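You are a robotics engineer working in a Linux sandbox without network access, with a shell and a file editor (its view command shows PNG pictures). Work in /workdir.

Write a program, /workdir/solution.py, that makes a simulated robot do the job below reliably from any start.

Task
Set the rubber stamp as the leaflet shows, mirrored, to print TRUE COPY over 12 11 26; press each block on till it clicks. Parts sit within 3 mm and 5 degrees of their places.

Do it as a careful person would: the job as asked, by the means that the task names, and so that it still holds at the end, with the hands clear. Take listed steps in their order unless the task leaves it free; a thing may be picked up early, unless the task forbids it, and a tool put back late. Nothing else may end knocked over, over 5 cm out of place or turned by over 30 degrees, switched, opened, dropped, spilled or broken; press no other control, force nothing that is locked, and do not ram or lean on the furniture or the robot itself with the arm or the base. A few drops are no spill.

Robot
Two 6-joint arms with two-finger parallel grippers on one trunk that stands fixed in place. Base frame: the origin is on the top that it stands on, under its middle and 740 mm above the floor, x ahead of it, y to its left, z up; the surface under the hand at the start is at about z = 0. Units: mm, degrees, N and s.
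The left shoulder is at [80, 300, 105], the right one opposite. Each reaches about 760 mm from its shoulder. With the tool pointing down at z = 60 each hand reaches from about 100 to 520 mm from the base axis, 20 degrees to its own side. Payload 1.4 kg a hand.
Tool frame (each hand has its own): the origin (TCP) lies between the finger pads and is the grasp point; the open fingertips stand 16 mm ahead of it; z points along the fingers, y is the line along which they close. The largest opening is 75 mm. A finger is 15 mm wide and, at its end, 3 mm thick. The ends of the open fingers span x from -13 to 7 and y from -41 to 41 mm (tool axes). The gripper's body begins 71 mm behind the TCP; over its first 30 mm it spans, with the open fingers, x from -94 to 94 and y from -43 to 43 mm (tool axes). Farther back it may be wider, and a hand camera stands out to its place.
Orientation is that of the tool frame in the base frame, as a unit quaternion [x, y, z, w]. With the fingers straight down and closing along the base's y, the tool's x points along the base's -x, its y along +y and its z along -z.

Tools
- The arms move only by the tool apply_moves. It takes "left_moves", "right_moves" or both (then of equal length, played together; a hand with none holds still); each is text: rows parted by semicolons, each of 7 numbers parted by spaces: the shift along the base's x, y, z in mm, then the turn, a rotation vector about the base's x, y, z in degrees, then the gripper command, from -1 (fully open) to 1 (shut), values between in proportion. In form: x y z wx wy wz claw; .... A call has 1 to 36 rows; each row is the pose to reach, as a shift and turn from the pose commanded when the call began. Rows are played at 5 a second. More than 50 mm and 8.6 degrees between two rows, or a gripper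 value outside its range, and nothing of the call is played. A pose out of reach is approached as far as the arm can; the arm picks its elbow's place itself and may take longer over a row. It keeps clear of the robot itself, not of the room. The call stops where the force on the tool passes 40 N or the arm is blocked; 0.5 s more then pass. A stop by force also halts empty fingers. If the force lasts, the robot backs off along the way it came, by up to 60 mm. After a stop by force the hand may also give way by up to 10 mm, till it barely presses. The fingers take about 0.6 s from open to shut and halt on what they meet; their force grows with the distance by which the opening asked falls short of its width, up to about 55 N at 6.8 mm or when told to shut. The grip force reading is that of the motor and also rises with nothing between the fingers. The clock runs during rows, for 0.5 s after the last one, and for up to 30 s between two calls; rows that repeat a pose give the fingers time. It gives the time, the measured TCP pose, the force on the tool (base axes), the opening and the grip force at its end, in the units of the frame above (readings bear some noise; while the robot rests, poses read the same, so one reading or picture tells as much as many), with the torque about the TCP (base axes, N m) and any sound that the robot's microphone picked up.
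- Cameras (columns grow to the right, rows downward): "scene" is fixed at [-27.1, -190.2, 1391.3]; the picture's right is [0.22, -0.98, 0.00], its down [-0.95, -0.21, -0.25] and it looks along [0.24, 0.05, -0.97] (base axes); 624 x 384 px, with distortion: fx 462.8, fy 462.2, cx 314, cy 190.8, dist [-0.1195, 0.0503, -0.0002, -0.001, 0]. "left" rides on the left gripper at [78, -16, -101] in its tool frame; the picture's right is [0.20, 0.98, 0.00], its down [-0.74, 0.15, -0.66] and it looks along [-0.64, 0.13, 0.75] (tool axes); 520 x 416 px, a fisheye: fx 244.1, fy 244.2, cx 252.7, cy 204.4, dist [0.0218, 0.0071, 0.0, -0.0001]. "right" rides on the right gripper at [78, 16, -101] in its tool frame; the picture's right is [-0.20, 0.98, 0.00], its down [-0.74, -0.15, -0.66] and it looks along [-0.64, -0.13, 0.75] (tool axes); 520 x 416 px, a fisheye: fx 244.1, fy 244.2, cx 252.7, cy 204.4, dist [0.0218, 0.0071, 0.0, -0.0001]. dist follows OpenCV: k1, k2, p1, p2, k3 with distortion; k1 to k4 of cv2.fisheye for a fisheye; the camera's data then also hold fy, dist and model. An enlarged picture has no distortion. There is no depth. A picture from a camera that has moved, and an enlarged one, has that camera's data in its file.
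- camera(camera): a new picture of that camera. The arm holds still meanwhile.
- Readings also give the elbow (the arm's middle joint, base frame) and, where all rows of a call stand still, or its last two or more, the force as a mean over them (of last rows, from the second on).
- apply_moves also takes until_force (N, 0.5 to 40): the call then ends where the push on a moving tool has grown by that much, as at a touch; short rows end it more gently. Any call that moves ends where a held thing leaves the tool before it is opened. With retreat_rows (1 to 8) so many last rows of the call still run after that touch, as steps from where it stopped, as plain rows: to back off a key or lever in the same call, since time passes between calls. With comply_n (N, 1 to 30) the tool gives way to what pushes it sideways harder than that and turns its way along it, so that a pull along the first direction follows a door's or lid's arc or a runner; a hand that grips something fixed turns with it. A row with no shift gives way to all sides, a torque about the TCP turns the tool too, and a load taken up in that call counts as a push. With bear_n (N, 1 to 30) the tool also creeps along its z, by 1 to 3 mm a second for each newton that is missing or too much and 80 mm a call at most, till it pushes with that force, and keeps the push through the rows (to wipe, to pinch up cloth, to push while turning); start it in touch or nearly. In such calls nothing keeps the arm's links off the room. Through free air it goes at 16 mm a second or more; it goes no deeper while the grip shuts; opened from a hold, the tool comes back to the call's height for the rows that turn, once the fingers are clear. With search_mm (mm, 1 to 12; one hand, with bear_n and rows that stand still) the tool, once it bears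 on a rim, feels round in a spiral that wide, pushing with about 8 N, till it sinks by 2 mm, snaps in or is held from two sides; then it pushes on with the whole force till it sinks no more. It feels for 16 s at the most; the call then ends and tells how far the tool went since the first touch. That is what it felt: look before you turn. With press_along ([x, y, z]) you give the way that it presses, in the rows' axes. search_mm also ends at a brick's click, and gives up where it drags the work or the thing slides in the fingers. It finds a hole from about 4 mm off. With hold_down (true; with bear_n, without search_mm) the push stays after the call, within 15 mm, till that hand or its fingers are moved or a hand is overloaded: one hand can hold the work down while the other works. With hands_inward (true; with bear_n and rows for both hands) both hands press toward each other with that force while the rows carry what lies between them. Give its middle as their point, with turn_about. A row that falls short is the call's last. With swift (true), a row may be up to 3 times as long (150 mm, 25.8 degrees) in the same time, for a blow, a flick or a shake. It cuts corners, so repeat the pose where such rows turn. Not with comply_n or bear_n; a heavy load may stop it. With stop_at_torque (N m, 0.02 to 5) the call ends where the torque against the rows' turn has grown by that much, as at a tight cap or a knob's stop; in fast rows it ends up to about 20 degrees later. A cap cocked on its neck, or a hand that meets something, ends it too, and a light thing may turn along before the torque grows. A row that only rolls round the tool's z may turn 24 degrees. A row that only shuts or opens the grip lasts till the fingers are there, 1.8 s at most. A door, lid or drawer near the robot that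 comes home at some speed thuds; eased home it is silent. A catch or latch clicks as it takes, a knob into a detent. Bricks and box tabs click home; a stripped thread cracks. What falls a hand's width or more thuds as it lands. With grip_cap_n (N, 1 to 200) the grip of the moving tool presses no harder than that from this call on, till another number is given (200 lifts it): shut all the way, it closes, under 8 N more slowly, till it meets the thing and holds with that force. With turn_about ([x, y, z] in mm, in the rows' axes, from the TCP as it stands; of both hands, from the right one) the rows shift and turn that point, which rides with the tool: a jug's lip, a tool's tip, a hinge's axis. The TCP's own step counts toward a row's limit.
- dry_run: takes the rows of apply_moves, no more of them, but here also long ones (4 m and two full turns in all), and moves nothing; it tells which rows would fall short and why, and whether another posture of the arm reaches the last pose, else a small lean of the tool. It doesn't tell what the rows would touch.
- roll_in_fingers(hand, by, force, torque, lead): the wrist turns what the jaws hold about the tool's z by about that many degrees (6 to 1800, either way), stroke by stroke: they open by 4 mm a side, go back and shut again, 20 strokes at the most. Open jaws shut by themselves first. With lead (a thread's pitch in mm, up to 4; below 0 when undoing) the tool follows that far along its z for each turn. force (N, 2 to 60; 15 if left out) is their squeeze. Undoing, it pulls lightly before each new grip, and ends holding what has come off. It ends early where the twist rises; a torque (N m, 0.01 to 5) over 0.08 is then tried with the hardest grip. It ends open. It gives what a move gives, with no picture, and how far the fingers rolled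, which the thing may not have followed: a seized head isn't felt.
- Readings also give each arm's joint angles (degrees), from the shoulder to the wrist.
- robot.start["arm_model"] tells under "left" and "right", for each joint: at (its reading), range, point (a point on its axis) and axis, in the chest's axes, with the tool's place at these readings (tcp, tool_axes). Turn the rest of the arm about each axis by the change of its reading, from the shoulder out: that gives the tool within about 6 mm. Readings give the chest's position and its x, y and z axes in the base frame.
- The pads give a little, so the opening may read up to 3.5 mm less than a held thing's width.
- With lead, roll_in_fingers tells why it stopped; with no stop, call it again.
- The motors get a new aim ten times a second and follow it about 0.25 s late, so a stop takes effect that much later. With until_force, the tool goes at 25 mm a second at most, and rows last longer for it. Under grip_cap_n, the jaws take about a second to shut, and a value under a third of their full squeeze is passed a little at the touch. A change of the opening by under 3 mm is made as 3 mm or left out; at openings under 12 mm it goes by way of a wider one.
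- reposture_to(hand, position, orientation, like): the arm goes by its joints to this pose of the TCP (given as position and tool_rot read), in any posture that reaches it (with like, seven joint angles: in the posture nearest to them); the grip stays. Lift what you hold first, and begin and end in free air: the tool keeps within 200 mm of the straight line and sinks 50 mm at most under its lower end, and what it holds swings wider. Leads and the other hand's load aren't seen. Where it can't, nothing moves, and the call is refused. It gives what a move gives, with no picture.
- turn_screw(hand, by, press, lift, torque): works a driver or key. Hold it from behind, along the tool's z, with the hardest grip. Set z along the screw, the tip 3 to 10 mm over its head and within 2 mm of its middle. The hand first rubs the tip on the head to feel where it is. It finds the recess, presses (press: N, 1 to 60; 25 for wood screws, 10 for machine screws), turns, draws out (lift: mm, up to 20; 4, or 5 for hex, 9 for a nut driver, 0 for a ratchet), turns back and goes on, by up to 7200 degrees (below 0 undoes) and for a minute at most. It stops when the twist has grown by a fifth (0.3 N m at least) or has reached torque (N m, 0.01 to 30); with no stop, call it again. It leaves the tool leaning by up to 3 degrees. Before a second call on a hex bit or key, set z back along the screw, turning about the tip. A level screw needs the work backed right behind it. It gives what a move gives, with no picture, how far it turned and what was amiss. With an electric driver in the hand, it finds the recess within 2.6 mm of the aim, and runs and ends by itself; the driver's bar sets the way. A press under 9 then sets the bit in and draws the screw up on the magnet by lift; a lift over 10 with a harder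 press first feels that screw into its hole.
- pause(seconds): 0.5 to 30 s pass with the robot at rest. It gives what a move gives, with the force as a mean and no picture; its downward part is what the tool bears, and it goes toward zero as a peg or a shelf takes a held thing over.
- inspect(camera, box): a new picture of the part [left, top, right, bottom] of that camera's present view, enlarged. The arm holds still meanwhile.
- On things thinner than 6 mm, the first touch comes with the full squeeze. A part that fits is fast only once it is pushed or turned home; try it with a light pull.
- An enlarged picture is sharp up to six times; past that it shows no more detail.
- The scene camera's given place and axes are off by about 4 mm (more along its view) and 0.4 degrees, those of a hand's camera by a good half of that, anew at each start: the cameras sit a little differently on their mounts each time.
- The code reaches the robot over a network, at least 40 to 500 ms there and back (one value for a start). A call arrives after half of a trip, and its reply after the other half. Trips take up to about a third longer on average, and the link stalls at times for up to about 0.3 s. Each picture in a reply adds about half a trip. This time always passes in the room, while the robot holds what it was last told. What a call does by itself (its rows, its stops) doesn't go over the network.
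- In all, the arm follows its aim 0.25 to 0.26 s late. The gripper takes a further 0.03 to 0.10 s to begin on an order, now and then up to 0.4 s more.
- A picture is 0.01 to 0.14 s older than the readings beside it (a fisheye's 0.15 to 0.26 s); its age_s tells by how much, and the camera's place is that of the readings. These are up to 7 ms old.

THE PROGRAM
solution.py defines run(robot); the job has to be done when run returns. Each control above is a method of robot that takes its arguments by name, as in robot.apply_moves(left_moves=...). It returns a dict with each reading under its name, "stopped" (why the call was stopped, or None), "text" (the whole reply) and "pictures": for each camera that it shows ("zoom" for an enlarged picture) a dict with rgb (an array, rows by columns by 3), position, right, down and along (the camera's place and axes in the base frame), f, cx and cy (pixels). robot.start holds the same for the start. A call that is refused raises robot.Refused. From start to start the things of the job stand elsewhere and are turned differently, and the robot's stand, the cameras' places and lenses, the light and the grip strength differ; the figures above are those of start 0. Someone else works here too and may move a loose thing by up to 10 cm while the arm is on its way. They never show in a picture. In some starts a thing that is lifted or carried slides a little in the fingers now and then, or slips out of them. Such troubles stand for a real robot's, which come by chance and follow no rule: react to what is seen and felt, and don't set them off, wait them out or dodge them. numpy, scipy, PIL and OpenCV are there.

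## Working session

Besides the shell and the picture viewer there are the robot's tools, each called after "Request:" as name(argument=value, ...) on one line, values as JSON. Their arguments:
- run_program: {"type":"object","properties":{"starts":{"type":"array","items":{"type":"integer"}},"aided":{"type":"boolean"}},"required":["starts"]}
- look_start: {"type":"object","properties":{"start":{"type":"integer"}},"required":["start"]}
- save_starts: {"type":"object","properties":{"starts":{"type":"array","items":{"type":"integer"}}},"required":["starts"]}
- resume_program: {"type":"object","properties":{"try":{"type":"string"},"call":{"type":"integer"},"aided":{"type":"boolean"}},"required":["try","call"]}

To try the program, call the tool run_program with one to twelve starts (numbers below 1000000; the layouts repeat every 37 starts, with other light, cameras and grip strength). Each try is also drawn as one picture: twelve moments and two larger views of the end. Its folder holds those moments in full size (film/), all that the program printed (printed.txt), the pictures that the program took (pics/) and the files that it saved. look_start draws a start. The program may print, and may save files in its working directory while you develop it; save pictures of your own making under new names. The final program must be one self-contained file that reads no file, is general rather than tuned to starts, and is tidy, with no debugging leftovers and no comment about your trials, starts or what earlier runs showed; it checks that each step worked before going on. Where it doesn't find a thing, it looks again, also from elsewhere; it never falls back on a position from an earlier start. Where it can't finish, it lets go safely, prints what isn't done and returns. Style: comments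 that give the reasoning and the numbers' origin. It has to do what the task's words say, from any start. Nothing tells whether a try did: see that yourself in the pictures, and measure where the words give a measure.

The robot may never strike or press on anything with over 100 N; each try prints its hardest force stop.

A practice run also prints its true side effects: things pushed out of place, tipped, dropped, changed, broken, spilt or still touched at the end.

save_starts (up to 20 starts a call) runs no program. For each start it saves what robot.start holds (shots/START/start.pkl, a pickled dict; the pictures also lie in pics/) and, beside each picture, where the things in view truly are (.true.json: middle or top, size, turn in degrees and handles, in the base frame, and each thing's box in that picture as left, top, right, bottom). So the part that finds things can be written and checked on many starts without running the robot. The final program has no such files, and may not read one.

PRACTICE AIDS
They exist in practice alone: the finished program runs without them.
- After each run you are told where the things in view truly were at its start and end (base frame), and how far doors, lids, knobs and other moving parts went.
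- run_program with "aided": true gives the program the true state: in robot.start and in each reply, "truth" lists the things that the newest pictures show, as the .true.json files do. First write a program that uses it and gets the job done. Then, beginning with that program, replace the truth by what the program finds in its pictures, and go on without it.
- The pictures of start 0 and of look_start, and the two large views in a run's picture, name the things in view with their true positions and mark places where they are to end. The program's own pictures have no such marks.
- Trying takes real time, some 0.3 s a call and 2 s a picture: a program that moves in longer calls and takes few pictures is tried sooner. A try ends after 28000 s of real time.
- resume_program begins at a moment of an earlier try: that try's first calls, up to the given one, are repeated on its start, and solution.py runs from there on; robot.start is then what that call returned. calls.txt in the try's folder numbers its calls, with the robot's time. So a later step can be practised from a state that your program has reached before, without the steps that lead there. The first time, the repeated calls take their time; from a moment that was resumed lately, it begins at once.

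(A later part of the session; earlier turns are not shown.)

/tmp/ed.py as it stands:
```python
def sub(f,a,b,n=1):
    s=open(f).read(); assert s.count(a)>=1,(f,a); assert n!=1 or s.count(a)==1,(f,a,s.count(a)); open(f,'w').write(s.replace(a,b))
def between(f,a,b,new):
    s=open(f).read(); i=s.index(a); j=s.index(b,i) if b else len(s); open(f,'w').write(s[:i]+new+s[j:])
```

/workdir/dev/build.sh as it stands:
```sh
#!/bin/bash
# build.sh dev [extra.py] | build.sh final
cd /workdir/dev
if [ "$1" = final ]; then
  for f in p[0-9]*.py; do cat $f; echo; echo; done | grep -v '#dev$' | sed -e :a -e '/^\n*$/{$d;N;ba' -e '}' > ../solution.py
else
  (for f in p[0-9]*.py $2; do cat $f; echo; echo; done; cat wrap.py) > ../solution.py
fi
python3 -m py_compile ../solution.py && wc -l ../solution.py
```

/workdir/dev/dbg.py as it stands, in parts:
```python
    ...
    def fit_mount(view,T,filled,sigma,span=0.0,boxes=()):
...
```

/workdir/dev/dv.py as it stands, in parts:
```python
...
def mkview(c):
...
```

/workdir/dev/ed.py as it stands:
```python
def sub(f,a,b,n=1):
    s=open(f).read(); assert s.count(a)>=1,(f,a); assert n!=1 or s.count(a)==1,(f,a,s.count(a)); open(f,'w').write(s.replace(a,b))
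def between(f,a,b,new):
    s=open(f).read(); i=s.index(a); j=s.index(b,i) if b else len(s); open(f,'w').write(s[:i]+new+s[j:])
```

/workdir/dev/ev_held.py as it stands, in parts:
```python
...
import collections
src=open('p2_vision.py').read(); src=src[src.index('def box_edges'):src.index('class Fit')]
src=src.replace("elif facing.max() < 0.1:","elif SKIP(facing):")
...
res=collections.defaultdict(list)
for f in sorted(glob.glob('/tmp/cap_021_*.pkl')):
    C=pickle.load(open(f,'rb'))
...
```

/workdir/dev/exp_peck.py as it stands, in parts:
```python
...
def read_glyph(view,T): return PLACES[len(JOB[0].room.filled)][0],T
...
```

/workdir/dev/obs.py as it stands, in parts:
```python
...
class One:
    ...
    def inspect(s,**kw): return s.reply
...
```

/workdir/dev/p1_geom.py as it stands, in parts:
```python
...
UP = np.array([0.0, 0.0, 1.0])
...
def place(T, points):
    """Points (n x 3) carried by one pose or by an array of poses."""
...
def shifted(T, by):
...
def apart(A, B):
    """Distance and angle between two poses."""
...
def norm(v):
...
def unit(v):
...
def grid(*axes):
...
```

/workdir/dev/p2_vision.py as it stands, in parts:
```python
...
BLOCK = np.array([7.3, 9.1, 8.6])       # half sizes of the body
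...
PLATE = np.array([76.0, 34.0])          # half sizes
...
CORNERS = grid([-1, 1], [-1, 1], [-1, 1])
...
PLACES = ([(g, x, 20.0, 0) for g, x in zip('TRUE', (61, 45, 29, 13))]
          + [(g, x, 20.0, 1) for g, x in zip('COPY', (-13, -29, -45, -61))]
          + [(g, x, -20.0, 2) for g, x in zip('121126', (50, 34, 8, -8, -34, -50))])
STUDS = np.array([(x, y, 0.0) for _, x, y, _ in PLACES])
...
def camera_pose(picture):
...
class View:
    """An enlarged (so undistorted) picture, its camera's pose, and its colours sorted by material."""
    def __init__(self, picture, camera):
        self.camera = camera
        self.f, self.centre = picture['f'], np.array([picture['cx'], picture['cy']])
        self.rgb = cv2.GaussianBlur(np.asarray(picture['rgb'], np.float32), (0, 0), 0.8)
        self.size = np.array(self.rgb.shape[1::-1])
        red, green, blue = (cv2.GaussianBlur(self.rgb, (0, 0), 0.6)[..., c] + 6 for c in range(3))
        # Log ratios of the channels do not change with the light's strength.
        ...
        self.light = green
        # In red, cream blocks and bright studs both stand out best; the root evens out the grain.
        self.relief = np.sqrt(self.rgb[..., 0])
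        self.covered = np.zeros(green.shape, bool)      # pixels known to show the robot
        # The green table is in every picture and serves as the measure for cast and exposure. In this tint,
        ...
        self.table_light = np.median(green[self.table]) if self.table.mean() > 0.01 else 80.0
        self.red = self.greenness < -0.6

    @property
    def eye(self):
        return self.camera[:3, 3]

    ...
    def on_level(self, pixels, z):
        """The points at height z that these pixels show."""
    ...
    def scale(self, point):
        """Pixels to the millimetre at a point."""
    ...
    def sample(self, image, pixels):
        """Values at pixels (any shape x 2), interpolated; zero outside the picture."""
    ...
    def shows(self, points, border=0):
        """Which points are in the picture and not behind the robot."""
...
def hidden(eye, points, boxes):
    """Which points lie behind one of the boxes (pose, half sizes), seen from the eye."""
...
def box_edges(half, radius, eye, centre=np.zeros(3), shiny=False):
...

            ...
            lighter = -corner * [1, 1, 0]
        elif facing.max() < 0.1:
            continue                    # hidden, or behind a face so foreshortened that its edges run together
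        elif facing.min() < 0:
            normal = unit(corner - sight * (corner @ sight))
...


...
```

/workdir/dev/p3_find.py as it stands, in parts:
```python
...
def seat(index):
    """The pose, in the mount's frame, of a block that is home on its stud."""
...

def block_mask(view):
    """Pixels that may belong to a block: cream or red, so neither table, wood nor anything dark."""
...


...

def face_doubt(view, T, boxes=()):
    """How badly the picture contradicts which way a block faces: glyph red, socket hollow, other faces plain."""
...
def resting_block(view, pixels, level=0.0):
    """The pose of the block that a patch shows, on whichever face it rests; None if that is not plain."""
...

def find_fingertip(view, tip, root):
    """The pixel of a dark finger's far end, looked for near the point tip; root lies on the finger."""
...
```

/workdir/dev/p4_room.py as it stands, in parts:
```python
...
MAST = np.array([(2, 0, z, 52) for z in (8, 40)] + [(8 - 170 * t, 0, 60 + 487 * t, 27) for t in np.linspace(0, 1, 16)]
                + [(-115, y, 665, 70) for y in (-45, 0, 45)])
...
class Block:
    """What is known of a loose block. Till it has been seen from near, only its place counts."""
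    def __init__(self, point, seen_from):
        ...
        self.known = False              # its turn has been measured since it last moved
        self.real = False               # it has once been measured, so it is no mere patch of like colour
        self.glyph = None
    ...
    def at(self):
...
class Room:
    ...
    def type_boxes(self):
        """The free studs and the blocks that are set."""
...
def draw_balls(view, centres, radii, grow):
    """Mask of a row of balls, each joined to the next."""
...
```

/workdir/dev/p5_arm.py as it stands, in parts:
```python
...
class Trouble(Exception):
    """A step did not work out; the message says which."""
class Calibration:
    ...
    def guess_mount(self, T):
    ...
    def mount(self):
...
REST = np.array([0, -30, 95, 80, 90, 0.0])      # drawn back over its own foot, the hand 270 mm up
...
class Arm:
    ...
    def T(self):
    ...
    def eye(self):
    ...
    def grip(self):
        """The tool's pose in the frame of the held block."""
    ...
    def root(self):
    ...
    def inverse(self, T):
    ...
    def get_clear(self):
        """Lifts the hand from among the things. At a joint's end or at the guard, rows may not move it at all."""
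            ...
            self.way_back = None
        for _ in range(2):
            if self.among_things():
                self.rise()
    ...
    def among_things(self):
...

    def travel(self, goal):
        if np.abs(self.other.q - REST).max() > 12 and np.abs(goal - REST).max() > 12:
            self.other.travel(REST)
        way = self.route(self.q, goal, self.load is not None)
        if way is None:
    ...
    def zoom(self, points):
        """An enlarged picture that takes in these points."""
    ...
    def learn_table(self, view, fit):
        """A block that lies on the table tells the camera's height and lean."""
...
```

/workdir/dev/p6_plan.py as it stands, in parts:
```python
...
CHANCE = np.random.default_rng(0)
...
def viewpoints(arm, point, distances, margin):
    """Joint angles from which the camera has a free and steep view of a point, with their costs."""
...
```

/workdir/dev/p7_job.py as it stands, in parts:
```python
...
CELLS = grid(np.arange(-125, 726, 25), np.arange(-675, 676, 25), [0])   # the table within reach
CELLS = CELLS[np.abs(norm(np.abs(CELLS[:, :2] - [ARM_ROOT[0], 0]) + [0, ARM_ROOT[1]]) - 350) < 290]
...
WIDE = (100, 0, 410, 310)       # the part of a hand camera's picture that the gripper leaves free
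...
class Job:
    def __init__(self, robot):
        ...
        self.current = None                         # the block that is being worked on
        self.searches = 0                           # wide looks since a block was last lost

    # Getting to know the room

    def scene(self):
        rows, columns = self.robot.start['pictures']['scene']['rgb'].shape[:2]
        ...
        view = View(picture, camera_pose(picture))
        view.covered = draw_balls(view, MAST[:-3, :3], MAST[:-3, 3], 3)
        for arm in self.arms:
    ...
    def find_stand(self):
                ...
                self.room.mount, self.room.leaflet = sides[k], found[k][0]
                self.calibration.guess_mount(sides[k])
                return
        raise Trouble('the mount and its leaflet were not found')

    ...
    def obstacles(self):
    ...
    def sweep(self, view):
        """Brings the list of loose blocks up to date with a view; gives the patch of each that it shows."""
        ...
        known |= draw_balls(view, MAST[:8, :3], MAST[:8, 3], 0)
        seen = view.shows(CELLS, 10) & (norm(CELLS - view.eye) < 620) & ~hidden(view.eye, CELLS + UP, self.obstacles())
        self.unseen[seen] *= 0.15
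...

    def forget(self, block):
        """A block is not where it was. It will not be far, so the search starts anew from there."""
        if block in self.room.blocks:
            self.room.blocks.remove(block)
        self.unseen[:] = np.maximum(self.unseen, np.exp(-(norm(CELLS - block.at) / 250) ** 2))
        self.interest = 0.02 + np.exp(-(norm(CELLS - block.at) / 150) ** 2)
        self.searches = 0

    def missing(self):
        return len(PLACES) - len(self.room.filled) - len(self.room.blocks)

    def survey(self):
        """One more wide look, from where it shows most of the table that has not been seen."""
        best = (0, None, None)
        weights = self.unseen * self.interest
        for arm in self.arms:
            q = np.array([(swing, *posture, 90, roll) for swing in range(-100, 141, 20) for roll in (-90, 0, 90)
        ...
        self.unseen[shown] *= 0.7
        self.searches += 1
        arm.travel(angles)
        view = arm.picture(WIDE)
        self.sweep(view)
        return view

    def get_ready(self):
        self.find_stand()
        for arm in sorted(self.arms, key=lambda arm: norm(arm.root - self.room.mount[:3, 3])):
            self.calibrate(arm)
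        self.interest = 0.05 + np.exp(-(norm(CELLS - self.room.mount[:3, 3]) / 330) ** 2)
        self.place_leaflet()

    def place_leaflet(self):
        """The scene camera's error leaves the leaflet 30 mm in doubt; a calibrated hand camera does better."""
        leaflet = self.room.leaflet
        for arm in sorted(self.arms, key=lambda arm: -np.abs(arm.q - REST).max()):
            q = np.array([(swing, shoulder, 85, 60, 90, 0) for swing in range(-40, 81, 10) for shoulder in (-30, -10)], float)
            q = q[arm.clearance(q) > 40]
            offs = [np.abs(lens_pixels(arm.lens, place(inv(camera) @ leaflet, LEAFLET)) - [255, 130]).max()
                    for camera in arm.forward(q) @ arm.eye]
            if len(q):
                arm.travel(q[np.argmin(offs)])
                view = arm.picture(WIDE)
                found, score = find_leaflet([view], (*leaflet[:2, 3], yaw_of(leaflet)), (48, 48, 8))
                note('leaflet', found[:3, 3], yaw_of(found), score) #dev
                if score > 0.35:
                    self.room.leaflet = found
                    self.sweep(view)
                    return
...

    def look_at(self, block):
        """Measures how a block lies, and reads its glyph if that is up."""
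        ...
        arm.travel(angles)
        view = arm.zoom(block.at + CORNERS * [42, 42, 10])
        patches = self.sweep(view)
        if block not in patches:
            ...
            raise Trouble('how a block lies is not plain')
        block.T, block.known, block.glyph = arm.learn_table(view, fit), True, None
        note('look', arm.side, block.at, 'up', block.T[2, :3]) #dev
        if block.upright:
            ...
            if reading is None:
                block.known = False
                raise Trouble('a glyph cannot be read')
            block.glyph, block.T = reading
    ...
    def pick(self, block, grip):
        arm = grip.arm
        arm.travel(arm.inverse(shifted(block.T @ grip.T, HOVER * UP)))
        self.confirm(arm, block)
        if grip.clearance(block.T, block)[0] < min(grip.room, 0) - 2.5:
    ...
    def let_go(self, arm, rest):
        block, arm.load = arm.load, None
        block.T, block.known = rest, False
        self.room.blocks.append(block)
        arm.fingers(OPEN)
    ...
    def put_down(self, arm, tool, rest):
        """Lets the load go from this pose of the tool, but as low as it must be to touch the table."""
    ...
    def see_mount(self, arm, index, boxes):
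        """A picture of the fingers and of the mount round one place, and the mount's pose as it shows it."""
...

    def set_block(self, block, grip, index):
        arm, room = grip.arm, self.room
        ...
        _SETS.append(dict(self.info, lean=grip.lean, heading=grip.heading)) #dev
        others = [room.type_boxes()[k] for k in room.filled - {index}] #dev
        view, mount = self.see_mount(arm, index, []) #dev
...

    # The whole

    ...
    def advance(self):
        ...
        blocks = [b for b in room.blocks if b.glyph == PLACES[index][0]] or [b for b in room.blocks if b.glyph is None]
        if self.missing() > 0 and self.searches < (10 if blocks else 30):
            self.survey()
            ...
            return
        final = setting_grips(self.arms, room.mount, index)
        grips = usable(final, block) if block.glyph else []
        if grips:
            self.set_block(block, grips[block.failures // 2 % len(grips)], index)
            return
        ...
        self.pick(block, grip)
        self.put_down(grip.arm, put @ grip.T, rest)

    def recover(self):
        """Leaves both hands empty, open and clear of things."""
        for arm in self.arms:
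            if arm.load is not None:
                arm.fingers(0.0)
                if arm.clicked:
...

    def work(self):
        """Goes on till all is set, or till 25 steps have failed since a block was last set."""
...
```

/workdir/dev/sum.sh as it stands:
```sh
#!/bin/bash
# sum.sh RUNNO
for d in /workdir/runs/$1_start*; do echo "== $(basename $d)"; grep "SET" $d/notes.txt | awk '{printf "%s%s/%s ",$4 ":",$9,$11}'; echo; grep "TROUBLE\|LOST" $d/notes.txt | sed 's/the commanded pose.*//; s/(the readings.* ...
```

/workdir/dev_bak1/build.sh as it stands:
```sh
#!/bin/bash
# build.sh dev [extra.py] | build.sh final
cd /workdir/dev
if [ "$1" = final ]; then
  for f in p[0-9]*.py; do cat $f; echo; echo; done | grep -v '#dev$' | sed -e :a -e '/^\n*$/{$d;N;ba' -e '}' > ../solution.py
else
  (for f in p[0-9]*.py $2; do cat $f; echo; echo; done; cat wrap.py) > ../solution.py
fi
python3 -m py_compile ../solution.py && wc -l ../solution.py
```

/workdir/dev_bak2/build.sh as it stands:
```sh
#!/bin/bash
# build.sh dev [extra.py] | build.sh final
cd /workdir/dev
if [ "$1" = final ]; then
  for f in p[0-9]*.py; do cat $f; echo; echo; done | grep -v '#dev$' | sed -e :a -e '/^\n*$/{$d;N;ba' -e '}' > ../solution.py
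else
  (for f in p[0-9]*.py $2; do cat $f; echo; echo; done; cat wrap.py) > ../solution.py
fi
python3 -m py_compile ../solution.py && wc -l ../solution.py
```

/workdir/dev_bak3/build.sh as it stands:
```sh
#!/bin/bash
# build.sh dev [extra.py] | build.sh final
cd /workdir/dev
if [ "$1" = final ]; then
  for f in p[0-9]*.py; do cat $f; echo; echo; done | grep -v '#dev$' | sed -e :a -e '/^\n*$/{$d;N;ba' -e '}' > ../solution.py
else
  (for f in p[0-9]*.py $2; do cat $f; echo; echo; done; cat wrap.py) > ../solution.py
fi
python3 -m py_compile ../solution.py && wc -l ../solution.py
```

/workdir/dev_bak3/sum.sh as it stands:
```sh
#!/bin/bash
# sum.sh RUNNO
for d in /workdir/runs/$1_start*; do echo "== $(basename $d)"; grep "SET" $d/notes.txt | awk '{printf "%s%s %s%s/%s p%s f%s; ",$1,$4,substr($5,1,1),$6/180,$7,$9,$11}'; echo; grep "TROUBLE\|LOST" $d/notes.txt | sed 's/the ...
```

```bash
cd /workdir/dev; cat > /tmp/a.py <<'EOF'
exec(open('ed.py').read())
f='p2_vision.py'
between(f,"        # In red, cream blocks","        self.covered =","")
sub(f,"        self.red = self.greenness < -0.6\n",'''        self.red = self.greenness < -0.6
        # In red, cream blocks and bright studs both stand out best; the root evens out the grain.
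        # The table is dimmed, or a block's shaded face would merge with it.
        self.relief = np.sqrt(self.rgb[..., 0]) * (1 - 1.2 * np.clip(self.tint, -0.05, 0.4))
''')
between(f,"        elif facing.max() < 0.1:","        elif facing.min() < 0:",'''        elif facing.max() < 0 or 0 <= facing.min() < 0.1:
            continue                    # hidden, or so near the outline that the two run together
''')
exec(open('dv.py').read())
N=[]
note=lambda *a:N.append(a)
import collections
res=collections.defaultdict(list)
for f in sorted(glob.glob('/tmp/cap_021_*.pkl')):
    C=pickle.load(open(f,'rb')); line=''
    for i,c in enumerate(C):
        if c['kind']!='set_block': continue
        m=C[i-1]; v=mkview(m)
        fm=fit_mount(v,m['T0'],m['filled'],m['sigma'],m['span'],m['boxes']); res['m'].append((m['support'],fm.support,fm.length))
        k=c['index']; N.clear(); r=read_glyph(v,fm.T@seat(k))
        ok=r is not None and r[0]==PLACES[k][0] and apart(r[1],fm.T@seat(k))[1]<1
        line+=' %s%s%s'%(PLACES[k][0],'' if ok else '!',N[0][3] if N else '-')
    print(f[9:-4],line)
print(np.percentile(res['m'],[0,3,10,50],axis=0))
EOF
python3 - < /tmp/a.py | sed 's/\(0\...\)[0-9]*/\1/g'
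```

```text
021_start0  T0.97 R0.95 U0.96 E0.94 C0.95 O0.94 P0.96 Y0.96 10.94 20.92 10.93 10.94 20.93 60.94
021_start10 
021_start12  T0.96 R0.97 U0.96 E0.94 C0.95 O0.94 P0.96 Y0.96 10.94 20.93 10.95 10.95 20.92 60.93
021_start14  T0.97 R0.94 U0.97 E0.94 C0.95 O0.95 P0.96 Y0.97 10.95 20.93 10.95 10.94 20.91 60.93
021_start18  T0.97 R0.97
021_start2  T0.98 R0.96 U0.92 E0.94 C0.96 O0.95 P0.96 Y0.97 10.95 20.94 10.95 10.94 20.94 60.94
021_start21  T0.98 R0.94 U0.93 E0.94 C0.95 O0.94 P0.94 Y0.96 10.95 20.92 10.94 10.94 20.92 60.94
021_start4  T0.97 R0.95 U0.97 E0.91
021_start5  T!- R0.91 U0.87 E!0.79 C0.93 O0.92 P0.89 Y0.93 10.91 20.89 10.91 10.91 20.91 60.92
021_start6  T0.98 R0.97 U0.97 E0.94 C0.95 O0.95 P0.97 Y0.97 10.95 20.93 10.95 10.95 20.93 60.94
021_start7  T0.96 R0.93 U0.91 E0.93 C0.95 O0.93
021_start8  T0.96 R0.96 U0.95
[[  0.55   0.63 182.39]
 [  0.59   0.69 199.56]
 [  0.63   0.7  248.97]
 [  0.73   0.77 363.6 ]]
```

```bash
cd /workdir/dev; cat > /tmp/a.py <<'EOF'
exec(open('ed.py').read())
f='p4_room.py'
sub(f,'''        self.real = False ''','''        self.fresh = False              # and nothing has gone wrong with it since
        self.real = False ''')
f='p7_job.py'
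sub(f,'''        self.searches = 0                           # wide looks since a block was last lost
''','''        self.searches = 0                           # wide looks since a block was last lost
        self.scene_mount = None                     # where the scene camera has the mount
''')
between(f,"    def scene(self):","        view.covered = draw_balls(view, MAST[:-3",'''    def scene(self, part=(0, 0, 1, 1)):
        """A view of the scene camera; part is in shares of its picture."""
        size = self.robot.start['pictures']['scene']['rgb'].shape[1::-1]
        box = [int(edge) for edge in np.multiply(part, size * 2)]
        picture = self.robot.inspect(camera='scene', box=box)['pictures']['zoom']
        # Its given pose puts things 10 to 30 mm off; the mount, once measured from near, tells which way.
        error = 0 if self.scene_mount is None else self.room.mount[:3, 3] - self.scene_mount
        view = View(picture, shifted(camera_pose(picture), error))
''')
sub(f,'''                self.calibration.guess_mount(sides[k])
''','''                self.calibration.guess_mount(sides[k])
                self.scene_mount = mount[:3, 3] if group is views else None
''')
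between(f,"        seen = view.shows(CELLS, 10)","    def forget",'''        reach = max(620, 1.6 * view.eye[2])
        seen = view.shows(CELLS, 10) & (norm(CELLS - view.eye) < reach) & ~hidden(view.eye, CELLS + UP, self.obstacles())
        table = view.sample(view.table, view.pixels(CELLS[seen, None] + grid([0, -8, 8], [0, -8, 8], [0]))) > 0.5
        # Where something else than table shows, a block may have gone unnoticed against it.
        self.unseen[seen] *= np.where(table.all(1), 0.1, 0.55)
        self.bare[seen] |= table[:, 0] & (norm(CELLS[seen] - view.eye) < 620)
        patches = {}
        for point, pixels in find_blobs(view, ~known):
            distance = norm(point - view.eye)
            if norm(CELLS - point).min() > 40 or distance > reach + 30:
                continue
            # A place is good to about a fortieth of the distance that it was seen from.
            near = [b for b in room.blocks if b not in patches and norm(b.at - point) < 13 + (distance + b.seen_from) / 40]
            block = min(near, key=lambda b: norm(b.at - point), default=None)
            if block is None:
                block = Block(point, distance)
                room.blocks.append(block)
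                note('   new block', point, round(distance)) #dev
            elif not block.known and distance < max(block.seen_from, 300):
                block.T[:3, 3], block.seen_from = point, distance
            patches[block] = pixels
        for block in [b for b in room.blocks if b not in patches and norm(b.at - view.eye) < 330]:
            probes = block.at + grid(*[np.linspace(-1, 1, 5)] * 3) * [*[3 + block.seen_from / 50] * 2, 4]
            if view.shows(probes, 4).all() and view.sample(view.table, view.pixels(probes)).mean() > 0.9:
                note('   block gone', block.at, block.glyph) #dev
                self.forget(block)
        return patches

''')
between(f,"        if block in self.room.blocks:\n            self.room.blocks.remove(block)","    def survey",'''        if block in self.room.blocks:
            self.room.blocks.remove(block)
        if block.real:
            self.unseen[:] = np.maximum(self.unseen, np.exp(-(norm(CELLS - block.at) / 250) ** 2))
            self.interest = 0.02 + np.exp(-(norm(CELLS - block.at) / 150) ** 2)
            self.searches = 0
        else:
            self.unseen[norm(CELLS - block.at) < 110] += 0.3
            self.searches = max(self.searches - 2, 0)

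    def missing(self):
        return len(PLACES) - len(self.room.filled) - sum(b.real or not b.failures for b in self.room.blocks)

''')
sub(f,'''        self.searches += 1
        arm.travel(angles)
        view = arm.picture(WIDE)
        self.sweep(view)
        return view
''','''        arm.travel(angles)
        self.sweep(arm.picture(WIDE))

    def peer(self):
        """A near look at the likeliest spot, for a block that wide looks cannot tell from what is next to it."""
        weights = self.unseen * self.interest * (self.room.distance(CELLS + 30 * UP) > 0)
        close = norm(CELLS[:, None] - CELLS) < 55
        cell = np.argmax((close @ weights) * (close @ self.bare))      # only where some table has been seen
        self.unseen[close[cell]] *= 0.3
        note('peer', CELLS[cell]) #dev
        arm = self.approach(CELLS[cell], (140, 200), 1)
        if arm is not None:
            self.sweep(arm.zoom(CELLS[cell] + CORNERS * [90, 90, 0]))

    def search(self):
        """Wide looks find most blocks. For the last ones, the scene camera and near looks take turns with them."""
        self.searches += 1
        if self.searches % 16 == 6:
            for arm in self.arms:
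                arm.travel(REST)
            note('scene tiles') #dev
            for left, top in grid([0, 0.31, 0.62], [0, 0.44]):
                self.sweep(self.scene((left, top, left + 0.38, top + 0.56)))
        elif self.searches > 8 and self.searches % 3:
            self.peer()
        else:
            self.survey()
''')
between(f,"    def look_at(self, block):","        view = arm.zoom(block.at + CORNERS * [42",'''    def approach(self, point, distances, chance):
        """Takes a hand to where its camera sees a point well. Gives that arm, or None if neither can."""
        options = []
        for arm in self.arms:
            q, costs = viewpoints(arm, point, distances, 10)
            reach = norm(point[:2] - arm.root[:2])
            costs = costs + np.abs(q - arm.q).max(1, initial=0) / 120 + abs(reach - 300) / 200
            costs += chance * CHANCE.random(len(q))     # after a failure, from another side
            options += [(cost, arm, angles) for cost, angles in zip(costs, q)]
        if not options:
            return None
        _, arm, angles = min(options, key=lambda option: option[0])
        arm.travel(angles)
        return arm

    def look_at(self, block):
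        """Measures how a block lies, and reads its glyph if that is up."""
        arm = self.approach(block.at, (55, 90, 140, 200), block.bother)
        if arm is None:
            block.failures += 3
            raise Trouble('a block cannot be looked at')
''')
sub(f,'''        view = arm.zoom(block.at + CORNERS * [42, 42, 10])
''','''        view = arm.zoom(block.at + CORNERS * [*[36 + block.seen_from / 50] * 2, 10])
''')
sub(f,'''            if block in self.room.blocks:
                raise Trouble('a block is not plain to see')
            return
''','''            if block in self.room.blocks and not block.real and block.failures:
                self.forget(block)
            if block in self.room.blocks:
                raise Trouble('a block is not plain to see')
            return
''')
sub(f,'''        block.T, block.known, block.glyph = arm.learn_table(view, fit), True, None
''','''        block.T, block.glyph, block.seen_from = arm.learn_table(view, fit), None, norm(block.at - view.eye)
        block.real = block.known = block.fresh = True
''')
sub(f,'''                block.known = False
                raise Trouble('a glyph cannot''','''                raise Trouble('a glyph cannot''')
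sub(f,'''        arm = grip.arm
        arm.travel(arm.inverse(shifted(block.T @ grip.T''','''        arm = grip.arm
        block.tried.append(block.T @ grip.T)
        arm.travel(arm.inverse(shifted(block.T @ grip.T''')
sub(f,'''        block.T, block.known = rest, False
''','''        block.T, block.known, block.fresh = rest, False, False
''')
between(f,"        others = [room.type_boxes()[k] for k in room.filled - {index}] #dev","    # The whole",'''        if not shows_type(*self.see_mount(arm, index, []), index) and self.proofread([index]).get(index) == 'is empty':
            room.filled.remove(index)
            block.T = room.mount @ seat(index)
            self.forget(block)
            raise Trouble('a block that clicked has not stayed on its stud')

    def proofread(self, indices):
        """Looks at these places, from several sides if need be. Tells what is amiss with each that is not right."""
        room, faults = self.room, dict.fromkeys(indices, 'could not be seen')
        for attempt in range(5):
            middle = place(room.mount, STUDS[list(faults)].mean(0) + 2 * BLOCK[2] * UP)
            arm = self.approach(middle, (90, 140, 200), attempt)
            if arm is None:
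                break
            view = arm.zoom(place(room.mount, CORNERS * [*PLATE, 20]))
            fit = fit_mount(view, room.mount, room.filled, (3, 3, 2, 0.7, 0.7, 1), 7.0)
            note('   proof', list(faults), round(fit.support, 2), round(fit.length)) #dev
            for index in list(faults):
                face = place(fit.T @ seat(index), grid(range(-5, 6), range(-7, 8), [BLOCK[2]]))
                if shows_type(view, fit.T, index):
                    del faults[index]
                elif fit.support > 0.5 and view.shows(face).all():
                    faults[index] = 'does not look right' if view.sample(view.red, view.pixels(face)).any() else 'is empty'
            if not faults:
                break
        return faults

''')
between(f,"        if self.missing() > 0 and self.searches <","        final = setting_grips",'''        block = min(blocks, key=lambda b: (b.failures, b is not self.current, b.at[1]), default=None)
        # A missing block may be in the arm's way, so it is looked for a while even if it is not needed yet.
        if self.missing() > 0 and self.searches < (min(8 + 10 * block.failures, 45) if block else 45):
            self.current = None
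            self.search()
            return
        if block is None:
            for other in room.blocks:
                other.fresh, other.glyph = False, None
            self.searches, self.unseen[:] = 0, 1
            raise Trouble(f'no block with the {PLACES[index][0]} was found')
        self.current = block
        if not block.fresh:
            self.look_at(block)
            return
''')
sub(f,"grips[block.failures // 2 % len(grips)]","grips[0]")
sub(f,'''            block.known = False
            raise Trouble('there is no way''','''            block.tried = []
            raise Trouble('there is no way''')
sub(f,'''        self.put_down(grip.arm, put @ grip.T, rest)
''','''        self.put_down(grip.arm, put @ grip.T, rest)
        block.tried, block.failures, block.carries = [], 0, block.carries + 1
''')
between(f,"            for _ in range(2):\n                if arm.among_things():","            if arm.load is not None:\n                self.put_back",'''            arm.get_clear()
''')
between(f,"    def work(self):",None,'''    def persist(self, step, done, troubles=6, steps=260):
        """Repeats a step till its aim is reached, and recovers from what goes wrong, but only so many times."""
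        last = 'the steps led nowhere'
        while not done():
            if len(_LOG) > 1700: raise Trouble('too many calls') #dev
            if not troubles or not steps:
                raise Trouble(last)
            steps -= 1
            try:
                if self.shaken:
                    self.recover()
                self.shaken = False
                step()
            except Trouble as trouble:
                note('TROUBLE', trouble) #dev
                last, troubles, self.shaken = str(trouble), troubles - 1, True
                if self.current is not None:
                    self.current.failures += 1
                    self.current.fresh = False

    def work(self):
        """Does the job, and gives what the last look finds amiss."""
        room, reports = self.room, []
        self.persist(self.find_stand, lambda: room.mount is not None, 3)
        self.persist(self.get_ready, lambda: self.ready)
        while len(room.filled) < len(PLACES):
            count = len(room.filled)
            self.persist(self.advance, lambda: len(room.filled) > count, 30)
        self.persist(lambda: reports.append(self.proofread(range(len(PLACES)))), lambda: reports)
        return reports[0]

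    def leave(self):
        """Puts down what is held and draws both arms back."""
        def at_rest():
            return all(arm.load is None and np.abs(arm.q - REST).max() < 12 for arm in self.arms)
        self.shaken = True
        self.persist(lambda: [arm.travel(REST) for arm in self.arms], at_rest)


def run(robot):
    job = Job(robot)
    try:
        faults = job.work()
        for index, fault in faults.items():
            print(f'Not done: place {index + 1}, for the {PLACES[index][0]}, {fault}.')
        if not faults:
            print('The stamp is set: all 14 blocks have clicked home and read right.')
    except Trouble as trouble:
        print(f'Not done: {trouble}. Still to set:', *(glyph for glyph, *_ in PLACES[len(job.room.filled):]))
    try:
        job.leave()
    except Trouble as trouble:
        print(f'Not done: the arms are not drawn back, as {trouble}.')
''')
sub(f,'''        self.scene_mount = None  ''','''        self.ready = False
        self.shaken = False                         # a step has broken off, and the hands may be anywhere
        self.scene_mount = None  ''')
sub(f,'''        self.place_leaflet()

''','''        self.place_leaflet()
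        self.ready = True

''')
f='p3_find.py'
between(f,"def block_mask(view):","def face_doubt",'''def block_mask(view, reddest=-0.22):
    """Pixels that may belong to a block: cream or red, so neither table, wood nor anything dark."""
    cream = (view.greenness > reddest) & (view.warmth > -0.12) & (view.light > 0.6 * view.table_light)
    red = cv2.dilate(view.red.astype(np.uint8), np.ones((5, 5))) > 0     # with its blurred rim
    return (cream | red) & ~view.table & ~view.covered


def find_blobs(view, free):
    """Patches of a block's size, among the free pixels, that hold a bright face and have table beside them.

    Gives their places and their pixels. Pale wood can pass for cream, so a stricter limit is tried as well.
    """
    blobs, taken = [], np.zeros(free.shape, bool)
    for reddest in (-0.22, -0.12):
        mask = block_mask(view, reddest) & free & ~taken
        count, labels, stats, middles = cv2.connectedComponentsWithStats(mask.astype(np.uint8), connectivity=4)
        for k in range(1, count):
            point = view.on_level(middles[k], 8)
            ray = unit(point - view.eye)
            # A block shows 270 to 480 mm2, by the side it is seen from; the picture's rim stretches it.
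            area = stats[k, cv2.CC_STAT_AREA] / view.scale(point) ** 2 * (ray @ view.camera[:3, 2])
            if not 130 < area < 1000 or stats[k, 2:4].max() > 60 * view.scale(point) or ray[2] > -0.25:
                continue
            pixels = labels == k
            ring = cv2.dilate(pixels.astype(np.uint8), np.ones((9, 9))).astype(bool) & ~pixels & ~view.covered
            cut = pixels[[0, -1]].any() or pixels[:, [0, -1]].any()
            bright = np.percentile(view.light[pixels], 85) > 1.3 * view.table_light or view.red[pixels].mean() > 0.03
            if bright and not cut and view.table[ring].sum() > 0.25 * ring.sum():
                blobs.append((point, pixels))
                taken |= pixels
    return blobs


''')
sub(f,'''def find_fingertip(''','''def shows_type(view, mount, index):
    """Whether a place shows its glyph, the right way round and within a millimetre of where a seated block has it."""
    home = mount @ seat(index)
    reading = read_glyph(view, home)
    return reading is not None and reading[0] == PLACES[index][0] and apart(reading[1], home)[1] < 90


def find_fingertip(''')
sub('p5_arm.py','''    def travel(self, goal):
''','''    def travel(self, goal):
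        if goal is REST and np.abs(self.q - REST).max() < 3:
            return
''')
exec(open('dv.py').read())
N=[]
note=lambda *a:N.append(a)
t=time.time()
for f in ['021_start2','021_start7','021_start18','021_start4']:
    C=pickle.load(open(f'/tmp/cap_{f}.pkl','rb')); st=[]; S=[]
    for c in C:
        if c['kind']!='look_at': continue
        v=mkview(c); bl=[p for _,p in find_blobs(v,np.ones_like(v.covered)) if (p&c['pixels']).sum()>0.3*min(p.sum(),c['pixels'].sum())]
        if not bl: st.append((c['k'],'noblob',c['T'] is not None)); continue
        N.clear(); fit=resting_block(v,bl[0]); 
        if fit: S.append(N[0][1:4])
        if fit is None or c['T'] is None or (fit.T[:3,2]@c['T'][:3,2])<0.99: st.append((c['k'],fit is not None,c['T'] is not None,np.array(N[0][1:]) if N else None))
    print(f,len(S),np.percentile(S,[0,10,50],axis=0).T.round(2).tolist(),st)
print(time.time()-t)
EOF
python3 - < /tmp/a.py
```

```text
021_start2 33 [[1.39, 1.49, 1.63], [0.94, 1.02, 1.13], [0.76, 0.85, 0.93]] [(150, True, False, array([  1.55,   1.02,   0.8 , 113.  ,   0.  ])), (152, False, False, array([ 1.29,  1.28,  0.95, 83.  ,  0.42])), (198, True, False, array([ 1.56,  1.03,  0.93, 95.  ,  0.  ]))]
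021_start7 30 [[1.48, 1.5, 1.63], [0.92, 1.01, 1.12], [0.79, 0.82, 0.92]] []
021_start18 29 [[1.46, 1.52, 1.66], [0.86, 0.93, 1.13], [0.81, 0.84, 0.93]] [(55, True, False, array([  1.67,   1.43,   0.96, 107.  ,   0.  ]))]
021_start4 35 [[1.48, 1.54, 1.71], [0.93, 1.02, 1.16], [0.8, 0.83, 0.96]] []
30.91292905807495
```

```bash
cd /workdir/dev; ./build.sh dev; python3 -m pyflakes ../solution.py 2>&1 | head; cp -r /workdir/dev /workdir/dev_bak4
```

```text
2218 ../solution.py
python3.13: No module named pyflakes
```

Request:
run_program(starts=[7,18,10,4])

```text
start 7: the program ran to its end; ended at 1579 s after 804 calls; force stops 0; side effects: none; picture: runs/023_start7/film.png
truly, at the start (base frame, mm): letter t block middle [225.0, -347.0, 7.0], turned 26.0 degrees; letter r block middle [438.0, 87.0, 7.0], turned -31.0 degrees; letter u block middle [373.0, 99.0, 7.0], turned 123.0 degrees; letter e block middle [459.0, -17.0, 7.0], turned 169.0 degrees; letter c block middle [473.0, -132.0, 7.0], turned -40.0 degrees; letter o block middle [449.0, 263.0, 7.0], turned 115.0 degrees; letter p block middle [249.0, -109.0, 7.0], turned 58.0 degrees; letter y block middle [206.0, 187.0, 7.0], turned 106.0 degrees; figure one block middle [204.0, -166.0, 7.0], turned -24.0 degrees; figure two block middle [282.0, 194.0, 7.0], turned -18.0 degrees; figure one block middle [310.0, -202.0, 7.0], turned -121.0 degrees; figure one block middle [216.0, -405.0, 7.0], turned -141.0 degrees; figure two block middle [377.0, 56.0, 7.0], turned 64.0 degrees; figure six block middle [416.0, 21.0, 7.0], turned -25.0 degrees; stamp mount middle [293.0, -11.0, 51.0], turned -78.0 degrees; leaflet middle [599.0, 30.0, 133.0], turned -82.0 degrees
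truly, at the end (base frame, mm): letter t block middle [326.0, -66.0, 91.0], turned -78.0 degrees; letter r block middle [322.0, -51.0, 91.0], turned -78.0 degrees; letter u block middle [319.0, -35.0, 91.0], turned -79.0 degrees; letter e block middle [315.0, -20.0, 91.0], turned -77.0 degrees; letter c block middle [310.0, 5.0, 91.0], turned -78.0 degrees; letter o block middle [307.0, 21.0, 91.0], turned -78.0 degrees; letter p block middle [303.0, 37.0, 91.0], turned -78.0 degrees; letter y block middle [300.0, 52.0, 91.0], turned -78.0 degrees; figure one block middle [272.0, -8.0, 91.0], turned -78.0 degrees; figure two block middle [281.0, -48.0, 91.0], turned -78.0 degrees; figure one block middle [275.0, -23.0, 91.0], turned -78.0 degrees; figure one block middle [284.0, -64.0, 91.0], turned -78.0 degrees; figure two block middle [266.0, 17.0, 91.0], turned -78.0 degrees; figure six block middle [263.0, 33.0, 91.0], turned -79.0 degrees; stamp mount middle [293.0, -11.0, 51.0], turned -78.0 degrees
The stamp is set: all 14 blocks have clicked home and read right.
calls 804 real s 2514 cpu 77

start 18: the program ran to its end; ended at 1657 s after 730 calls; force stops 0; side effects: none; picture: runs/023_start18/film.png
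truly, at the start (base frame, mm): letter t block middle [225.0, 163.0, 7.0], turned -94.0 degrees; letter r block middle [541.0, 142.0, 7.0], turned -109.0 degrees; letter u block middle [644.0, 314.0, 7.0], turned -112.0 degrees; letter e block middle [345.0, 19.0, 7.0], turned -6.0 degrees; letter c block middle [105.0, 56.0, 7.0], turned -103.0 degrees; letter o block middle [313.0, 415.0, 7.0], turned 105.0 degrees; letter p block middle [492.0, 119.0, 7.0], turned -136.0 degrees; letter y block middle [574.0, 383.0, 7.0], turned -60.0 degrees; figure one block middle [127.0, 121.0, 7.0], turned 152.0 degrees; figure two block middle [571.0, 462.0, 7.0], turned 16.0 degrees; figure one block middle [434.0, 11.0, 7.0], turned 167.0 degrees; figure one block middle [247.0, -56.0, 7.0], turned -146.0 degrees; figure two block middle [326.0, 246.0, 7.0], turned -5.0 degrees; figure six block middle [455.0, 87.0, 7.0], turned 67.0 degrees; stamp mount middle [422.0, 184.0, 51.0], turned -144.0 degrees; leaflet middle [678.0, -11.0, 133.0], turned -140.0 degrees
truly, at the end (base frame, mm): letter t block middle [384.0, 133.0, 91.0], turned -145.0 degrees; letter r block middle [397.0, 143.0, 91.0], turned -144.0 degrees; letter u block middle [410.0, 152.0, 91.0], turned -144.0 degrees; letter e block middle [423.0, 161.0, 91.0], turned -144.0 degrees; letter c block middle [444.0, 176.0, 91.0], turned -145.0 degrees; letter o block middle [457.0, 185.0, 91.0], turned -145.0 degrees; letter p block middle [470.0, 195.0, 91.0], turned -144.0 degrees; letter y block middle [483.0, 204.0, 91.0], turned -144.0 degrees; figure one block middle [417.0, 206.0, 91.0], turned -144.0 degrees; figure two block middle [438.0, 221.0, 91.0], turned -145.0 degrees; figure one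 block middle [404.0, 196.0, 91.0], turned -144.0 degrees; figure one block middle [370.0, 172.0, 91.0], turned -144.0 degrees; figure two block middle [383.0, 182.0, 91.0], turned -145.0 degrees; figure six block middle [451.0, 230.0, 91.0], turned -144.0 degrees; stamp mount middle [422.0, 185.0, 51.0], turned -144.0 degrees
The stamp is set: all 14 blocks have clicked home and read right.
calls 729 real s 2595 cpu 66

start 10: the program ran to its end; ended at 1299 s after 649 calls; force stops 0; side effects: none; picture: runs/023_start10/film.png
truly, at the start (base frame, mm): letter t block middle [373.0, -14.0, 7.0], turned -98.0 degrees; letter r block middle [217.0, -127.0, 7.0], turned -77.0 degrees; letter u block middle [211.0, 321.0, 7.0], turned -64.0 degrees; letter e block middle [147.0, -114.0, 7.0], turned 96.0 degrees; letter c block middle [150.0, 177.0, 7.0], turned 84.0 degrees; letter o block middle [479.0, 232.0, 7.0], turned 138.0 degrees; letter p block middle [123.0, 37.0, 7.0], turned -67.0 degrees; letter y block middle [321.0, 228.0, 7.0], turned 7.0 degrees; figure one block middle [-18.0, -231.0, 7.0], turned 63.0 degrees; figure two block middle [329.0, -59.0, 7.0], turned 85.0 degrees; figure one block middle [132.0, -158.0, 7.0], turned -11.0 degrees; figure one block middle [228.0, 189.0, 7.0], turned -98.0 degrees; figure two block middle [500.0, 165.0, 7.0], turned 125.0 degrees; figure six block middle [155.0, 79.0, 7.0], turned 108.0 degrees; leaflet middle [517.0, -114.0, 133.0], turned -110.0 degrees; stamp mount middle [247.0, 39.0, 51.0], turned -105.0 degrees
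truly, at the end (base frame, mm): letter t block middle [251.0, -24.0, 91.0], turned -104.0 degrees; letter r block middle [255.0, -9.0, 91.0], turned -104.0 degrees; letter u block middle [259.0, 7.0, 91.0], turned -105.0 degrees; letter e block middle [263.0, 22.0, 91.0], turned -105.0 degrees; letter c block middle [270.0, 47.0, 91.0], turned -106.0 degrees; letter o block middle [274.0, 62.0, 91.0], turned -105.0 degrees; letter p block middle [278.0, 78.0, 91.0], turned -104.0 degrees; letter y block middle [282.0, 93.0, 91.0], turned -105.0 degrees; figure one block middle [215.0, -3.0, 91.0], turned -105.0 degrees; figure two block middle [219.0, 12.0, 91.0], turned -105.0 degrees; figure one block middle [226.0, 37.0, 91.0], turned -105.0 degrees; figure one block middle [230.0, 52.0, 91.0], turned -105.0 degrees; figure two block middle [236.0, 77.0, 91.0], turned -106.0 degrees; figure six block middle [240.0, 93.0, 91.0], turned -104.0 degrees; stamp mount middle [247.0, 40.0, 51.0], turned -105.0 degrees; leaflet middle [517.0, -114.0, 133.0], turned -110.0 degrees
The stamp is set: all 14 blocks have clicked home and read right.
calls 649 real s 2139 cpu 55

start 4: the program ran to its end; ended at 1298 s after 676 calls; force stops 0; side effects: none; picture: runs/023_start4/film.png
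truly, at the start (base frame, mm): letter t block middle [362.0, -242.0, 7.0], turned 63.0 degrees; letter r block middle [392.0, 159.0, 7.0], turned 139.0 degrees; letter u block middle [320.0, -198.0, 7.0], turned -8.0 degrees; letter e block middle [382.0, 81.0, 7.0], turned -100.0 degrees; letter c block middle [250.0, -125.0, 7.0], turned 159.0 degrees; letter o block middle [76.0, 109.0, 7.0], turned 19.0 degrees; letter p block middle [118.0, -176.0, 7.0], turned 127.0 degrees; letter y block middle [300.0, -124.0, 7.0], turned 148.0 degrees; figure one block middle [177.0, -54.0, 7.0], turned 179.0 degrees; figure two block middle [76.0, -54.0, 7.0], turned 99.0 degrees; figure one block middle [256.0, -204.0, 7.0], turned -118.0 degrees; figure one block middle [374.0, -38.0, 7.0], turned -148.0 degrees; figure two block middle [128.0, 107.0, 7.0], turned 43.0 degrees; figure six block middle [238.0, 204.0, 7.0], turned 66.0 degrees; stamp mount middle [247.0, 24.0, 51.0], turned -89.0 degrees; leaflet middle [554.0, 17.0, 133.0], turned -99.0 degrees
truly, at the end (base frame, mm): letter t block middle [269.0, -37.0, 91.0], turned -88.0 degrees; letter r block middle [268.0, -21.0, 91.0], turned -89.0 degrees; letter u block middle [268.0, -5.0, 91.0], turned -88.0 degrees; letter e block middle [268.0, 11.0, 91.0], turned -88.0 degrees; letter c block middle [267.0, 37.0, 91.0], turned -88.0 degrees; letter o block middle [267.0, 53.0, 91.0], turned -89.0 degrees; letter p block middle [267.0, 69.0, 91.0], turned -89.0 degrees; letter y block middle [266.0, 85.0, 91.0], turned -88.0 degrees; figure one block middle [227.0, 31.0, 91.0], turned -89.0 degrees; figure two block middle [228.0, -10.0, 91.0], turned -88.0 degrees; figure one block middle [228.0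, -26.0, 91.0], turned -88.0 degrees; figure one block middle [228.0, 15.0, 91.0], turned -89.0 degrees; figure two block middle [227.0, 57.0, 91.0], turned -90.0 degrees; figure six block middle [226.0, 73.0, 91.0], turned -90.0 degrees; stamp mount middle [247.0, 24.0, 51.0], turned -89.0 degrees
The stamp is set: all 14 blocks have clicked home and read right.
calls 676 real s 2101 cpu 62
```

```bash
cd /workdir/dev; bash sum.sh 023; for s in 7 18 10 4; do echo $s $(grep -c "survey" ../runs/023_start$s/notes.txt) $(grep -c "peer" ../runs/023_start$s/notes.txt) $(grep -c "tiles" ../runs/023_start$s/notes.txt) new $(grep -c "new block" ../runs/023_start$s/notes.txt) gone $(grep -c "gone" ../runs/023_start$s/notes.txt) short $(grep -c SHORT ../runs/023_start$s/notes.txt) put $(grep -c " put " ../runs/023_start$s/notes.txt) proof $(grep -c " proof " ../runs/023_start$s/notes.txt); done
```

```text
== 023_start10
T:2/19 R:2/19 U:2/14 E:1/23 C:1/14 O:1/19 P:3/23 Y:1/23 1:3/14 2:2/14 1:1/14 1:1/0 2:1/0 6:2/14 
  1x a block is not plain to see @ 221
  1x the block sits badly in the fingers @ 387
== 023_start18
T:1/19 R:1/23 U:1/23 E:1/14 C:1/14 O:1/14 P:1/14 Y:1/14 1:1/0 2:1/0 1:1/0 1:2/14 2:1/14 6:2/14 
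  3x the block sits badly in the fingers @ 266 464 557
  1x a move of the left arm was refused: row 1 steps farther than a row can; nothing moved @ 339
== 023_start4
T:1/23 R:1/23 U:2/19 E:2/19 C:2/19 O:1/19 P:1/23 Y:2/19 1:1/0 2:2/0 1:1/0 1:1/0 2:1/0 6:1/0 
  2x a block is not plain to see @ 249 273
  1x the left arm fell short of its aim @ 268
  1x the left arm stopped in row 11 (left hand): the held thing left the tool;  @ 461
  1x LOST [214.58 231.32  53.04 @ 463
== 023_start7
T:2/19 R:1/19 U:1/23 E:3/19 C:5/19 O:1/23 P:2/19 Y:1/19 1:1/14 2:2/14 1:1/14 1:1/14 2:1/0 6:1/14 
  1x how a block lies is not plain @ 235
  3x a block is not plain to see @ 386 515 527
7 20 21 2 new 17 gone 0 short 0 put 20 proof 1
18 3 0 0 new 16 gone 2 short 0 put 24 proof 2
10 2 0 0 new 15 gone 0 short 0 put 18 proof 1
4 6 0 0 new 19 gone 2 short 1 put 22 proof 1
```

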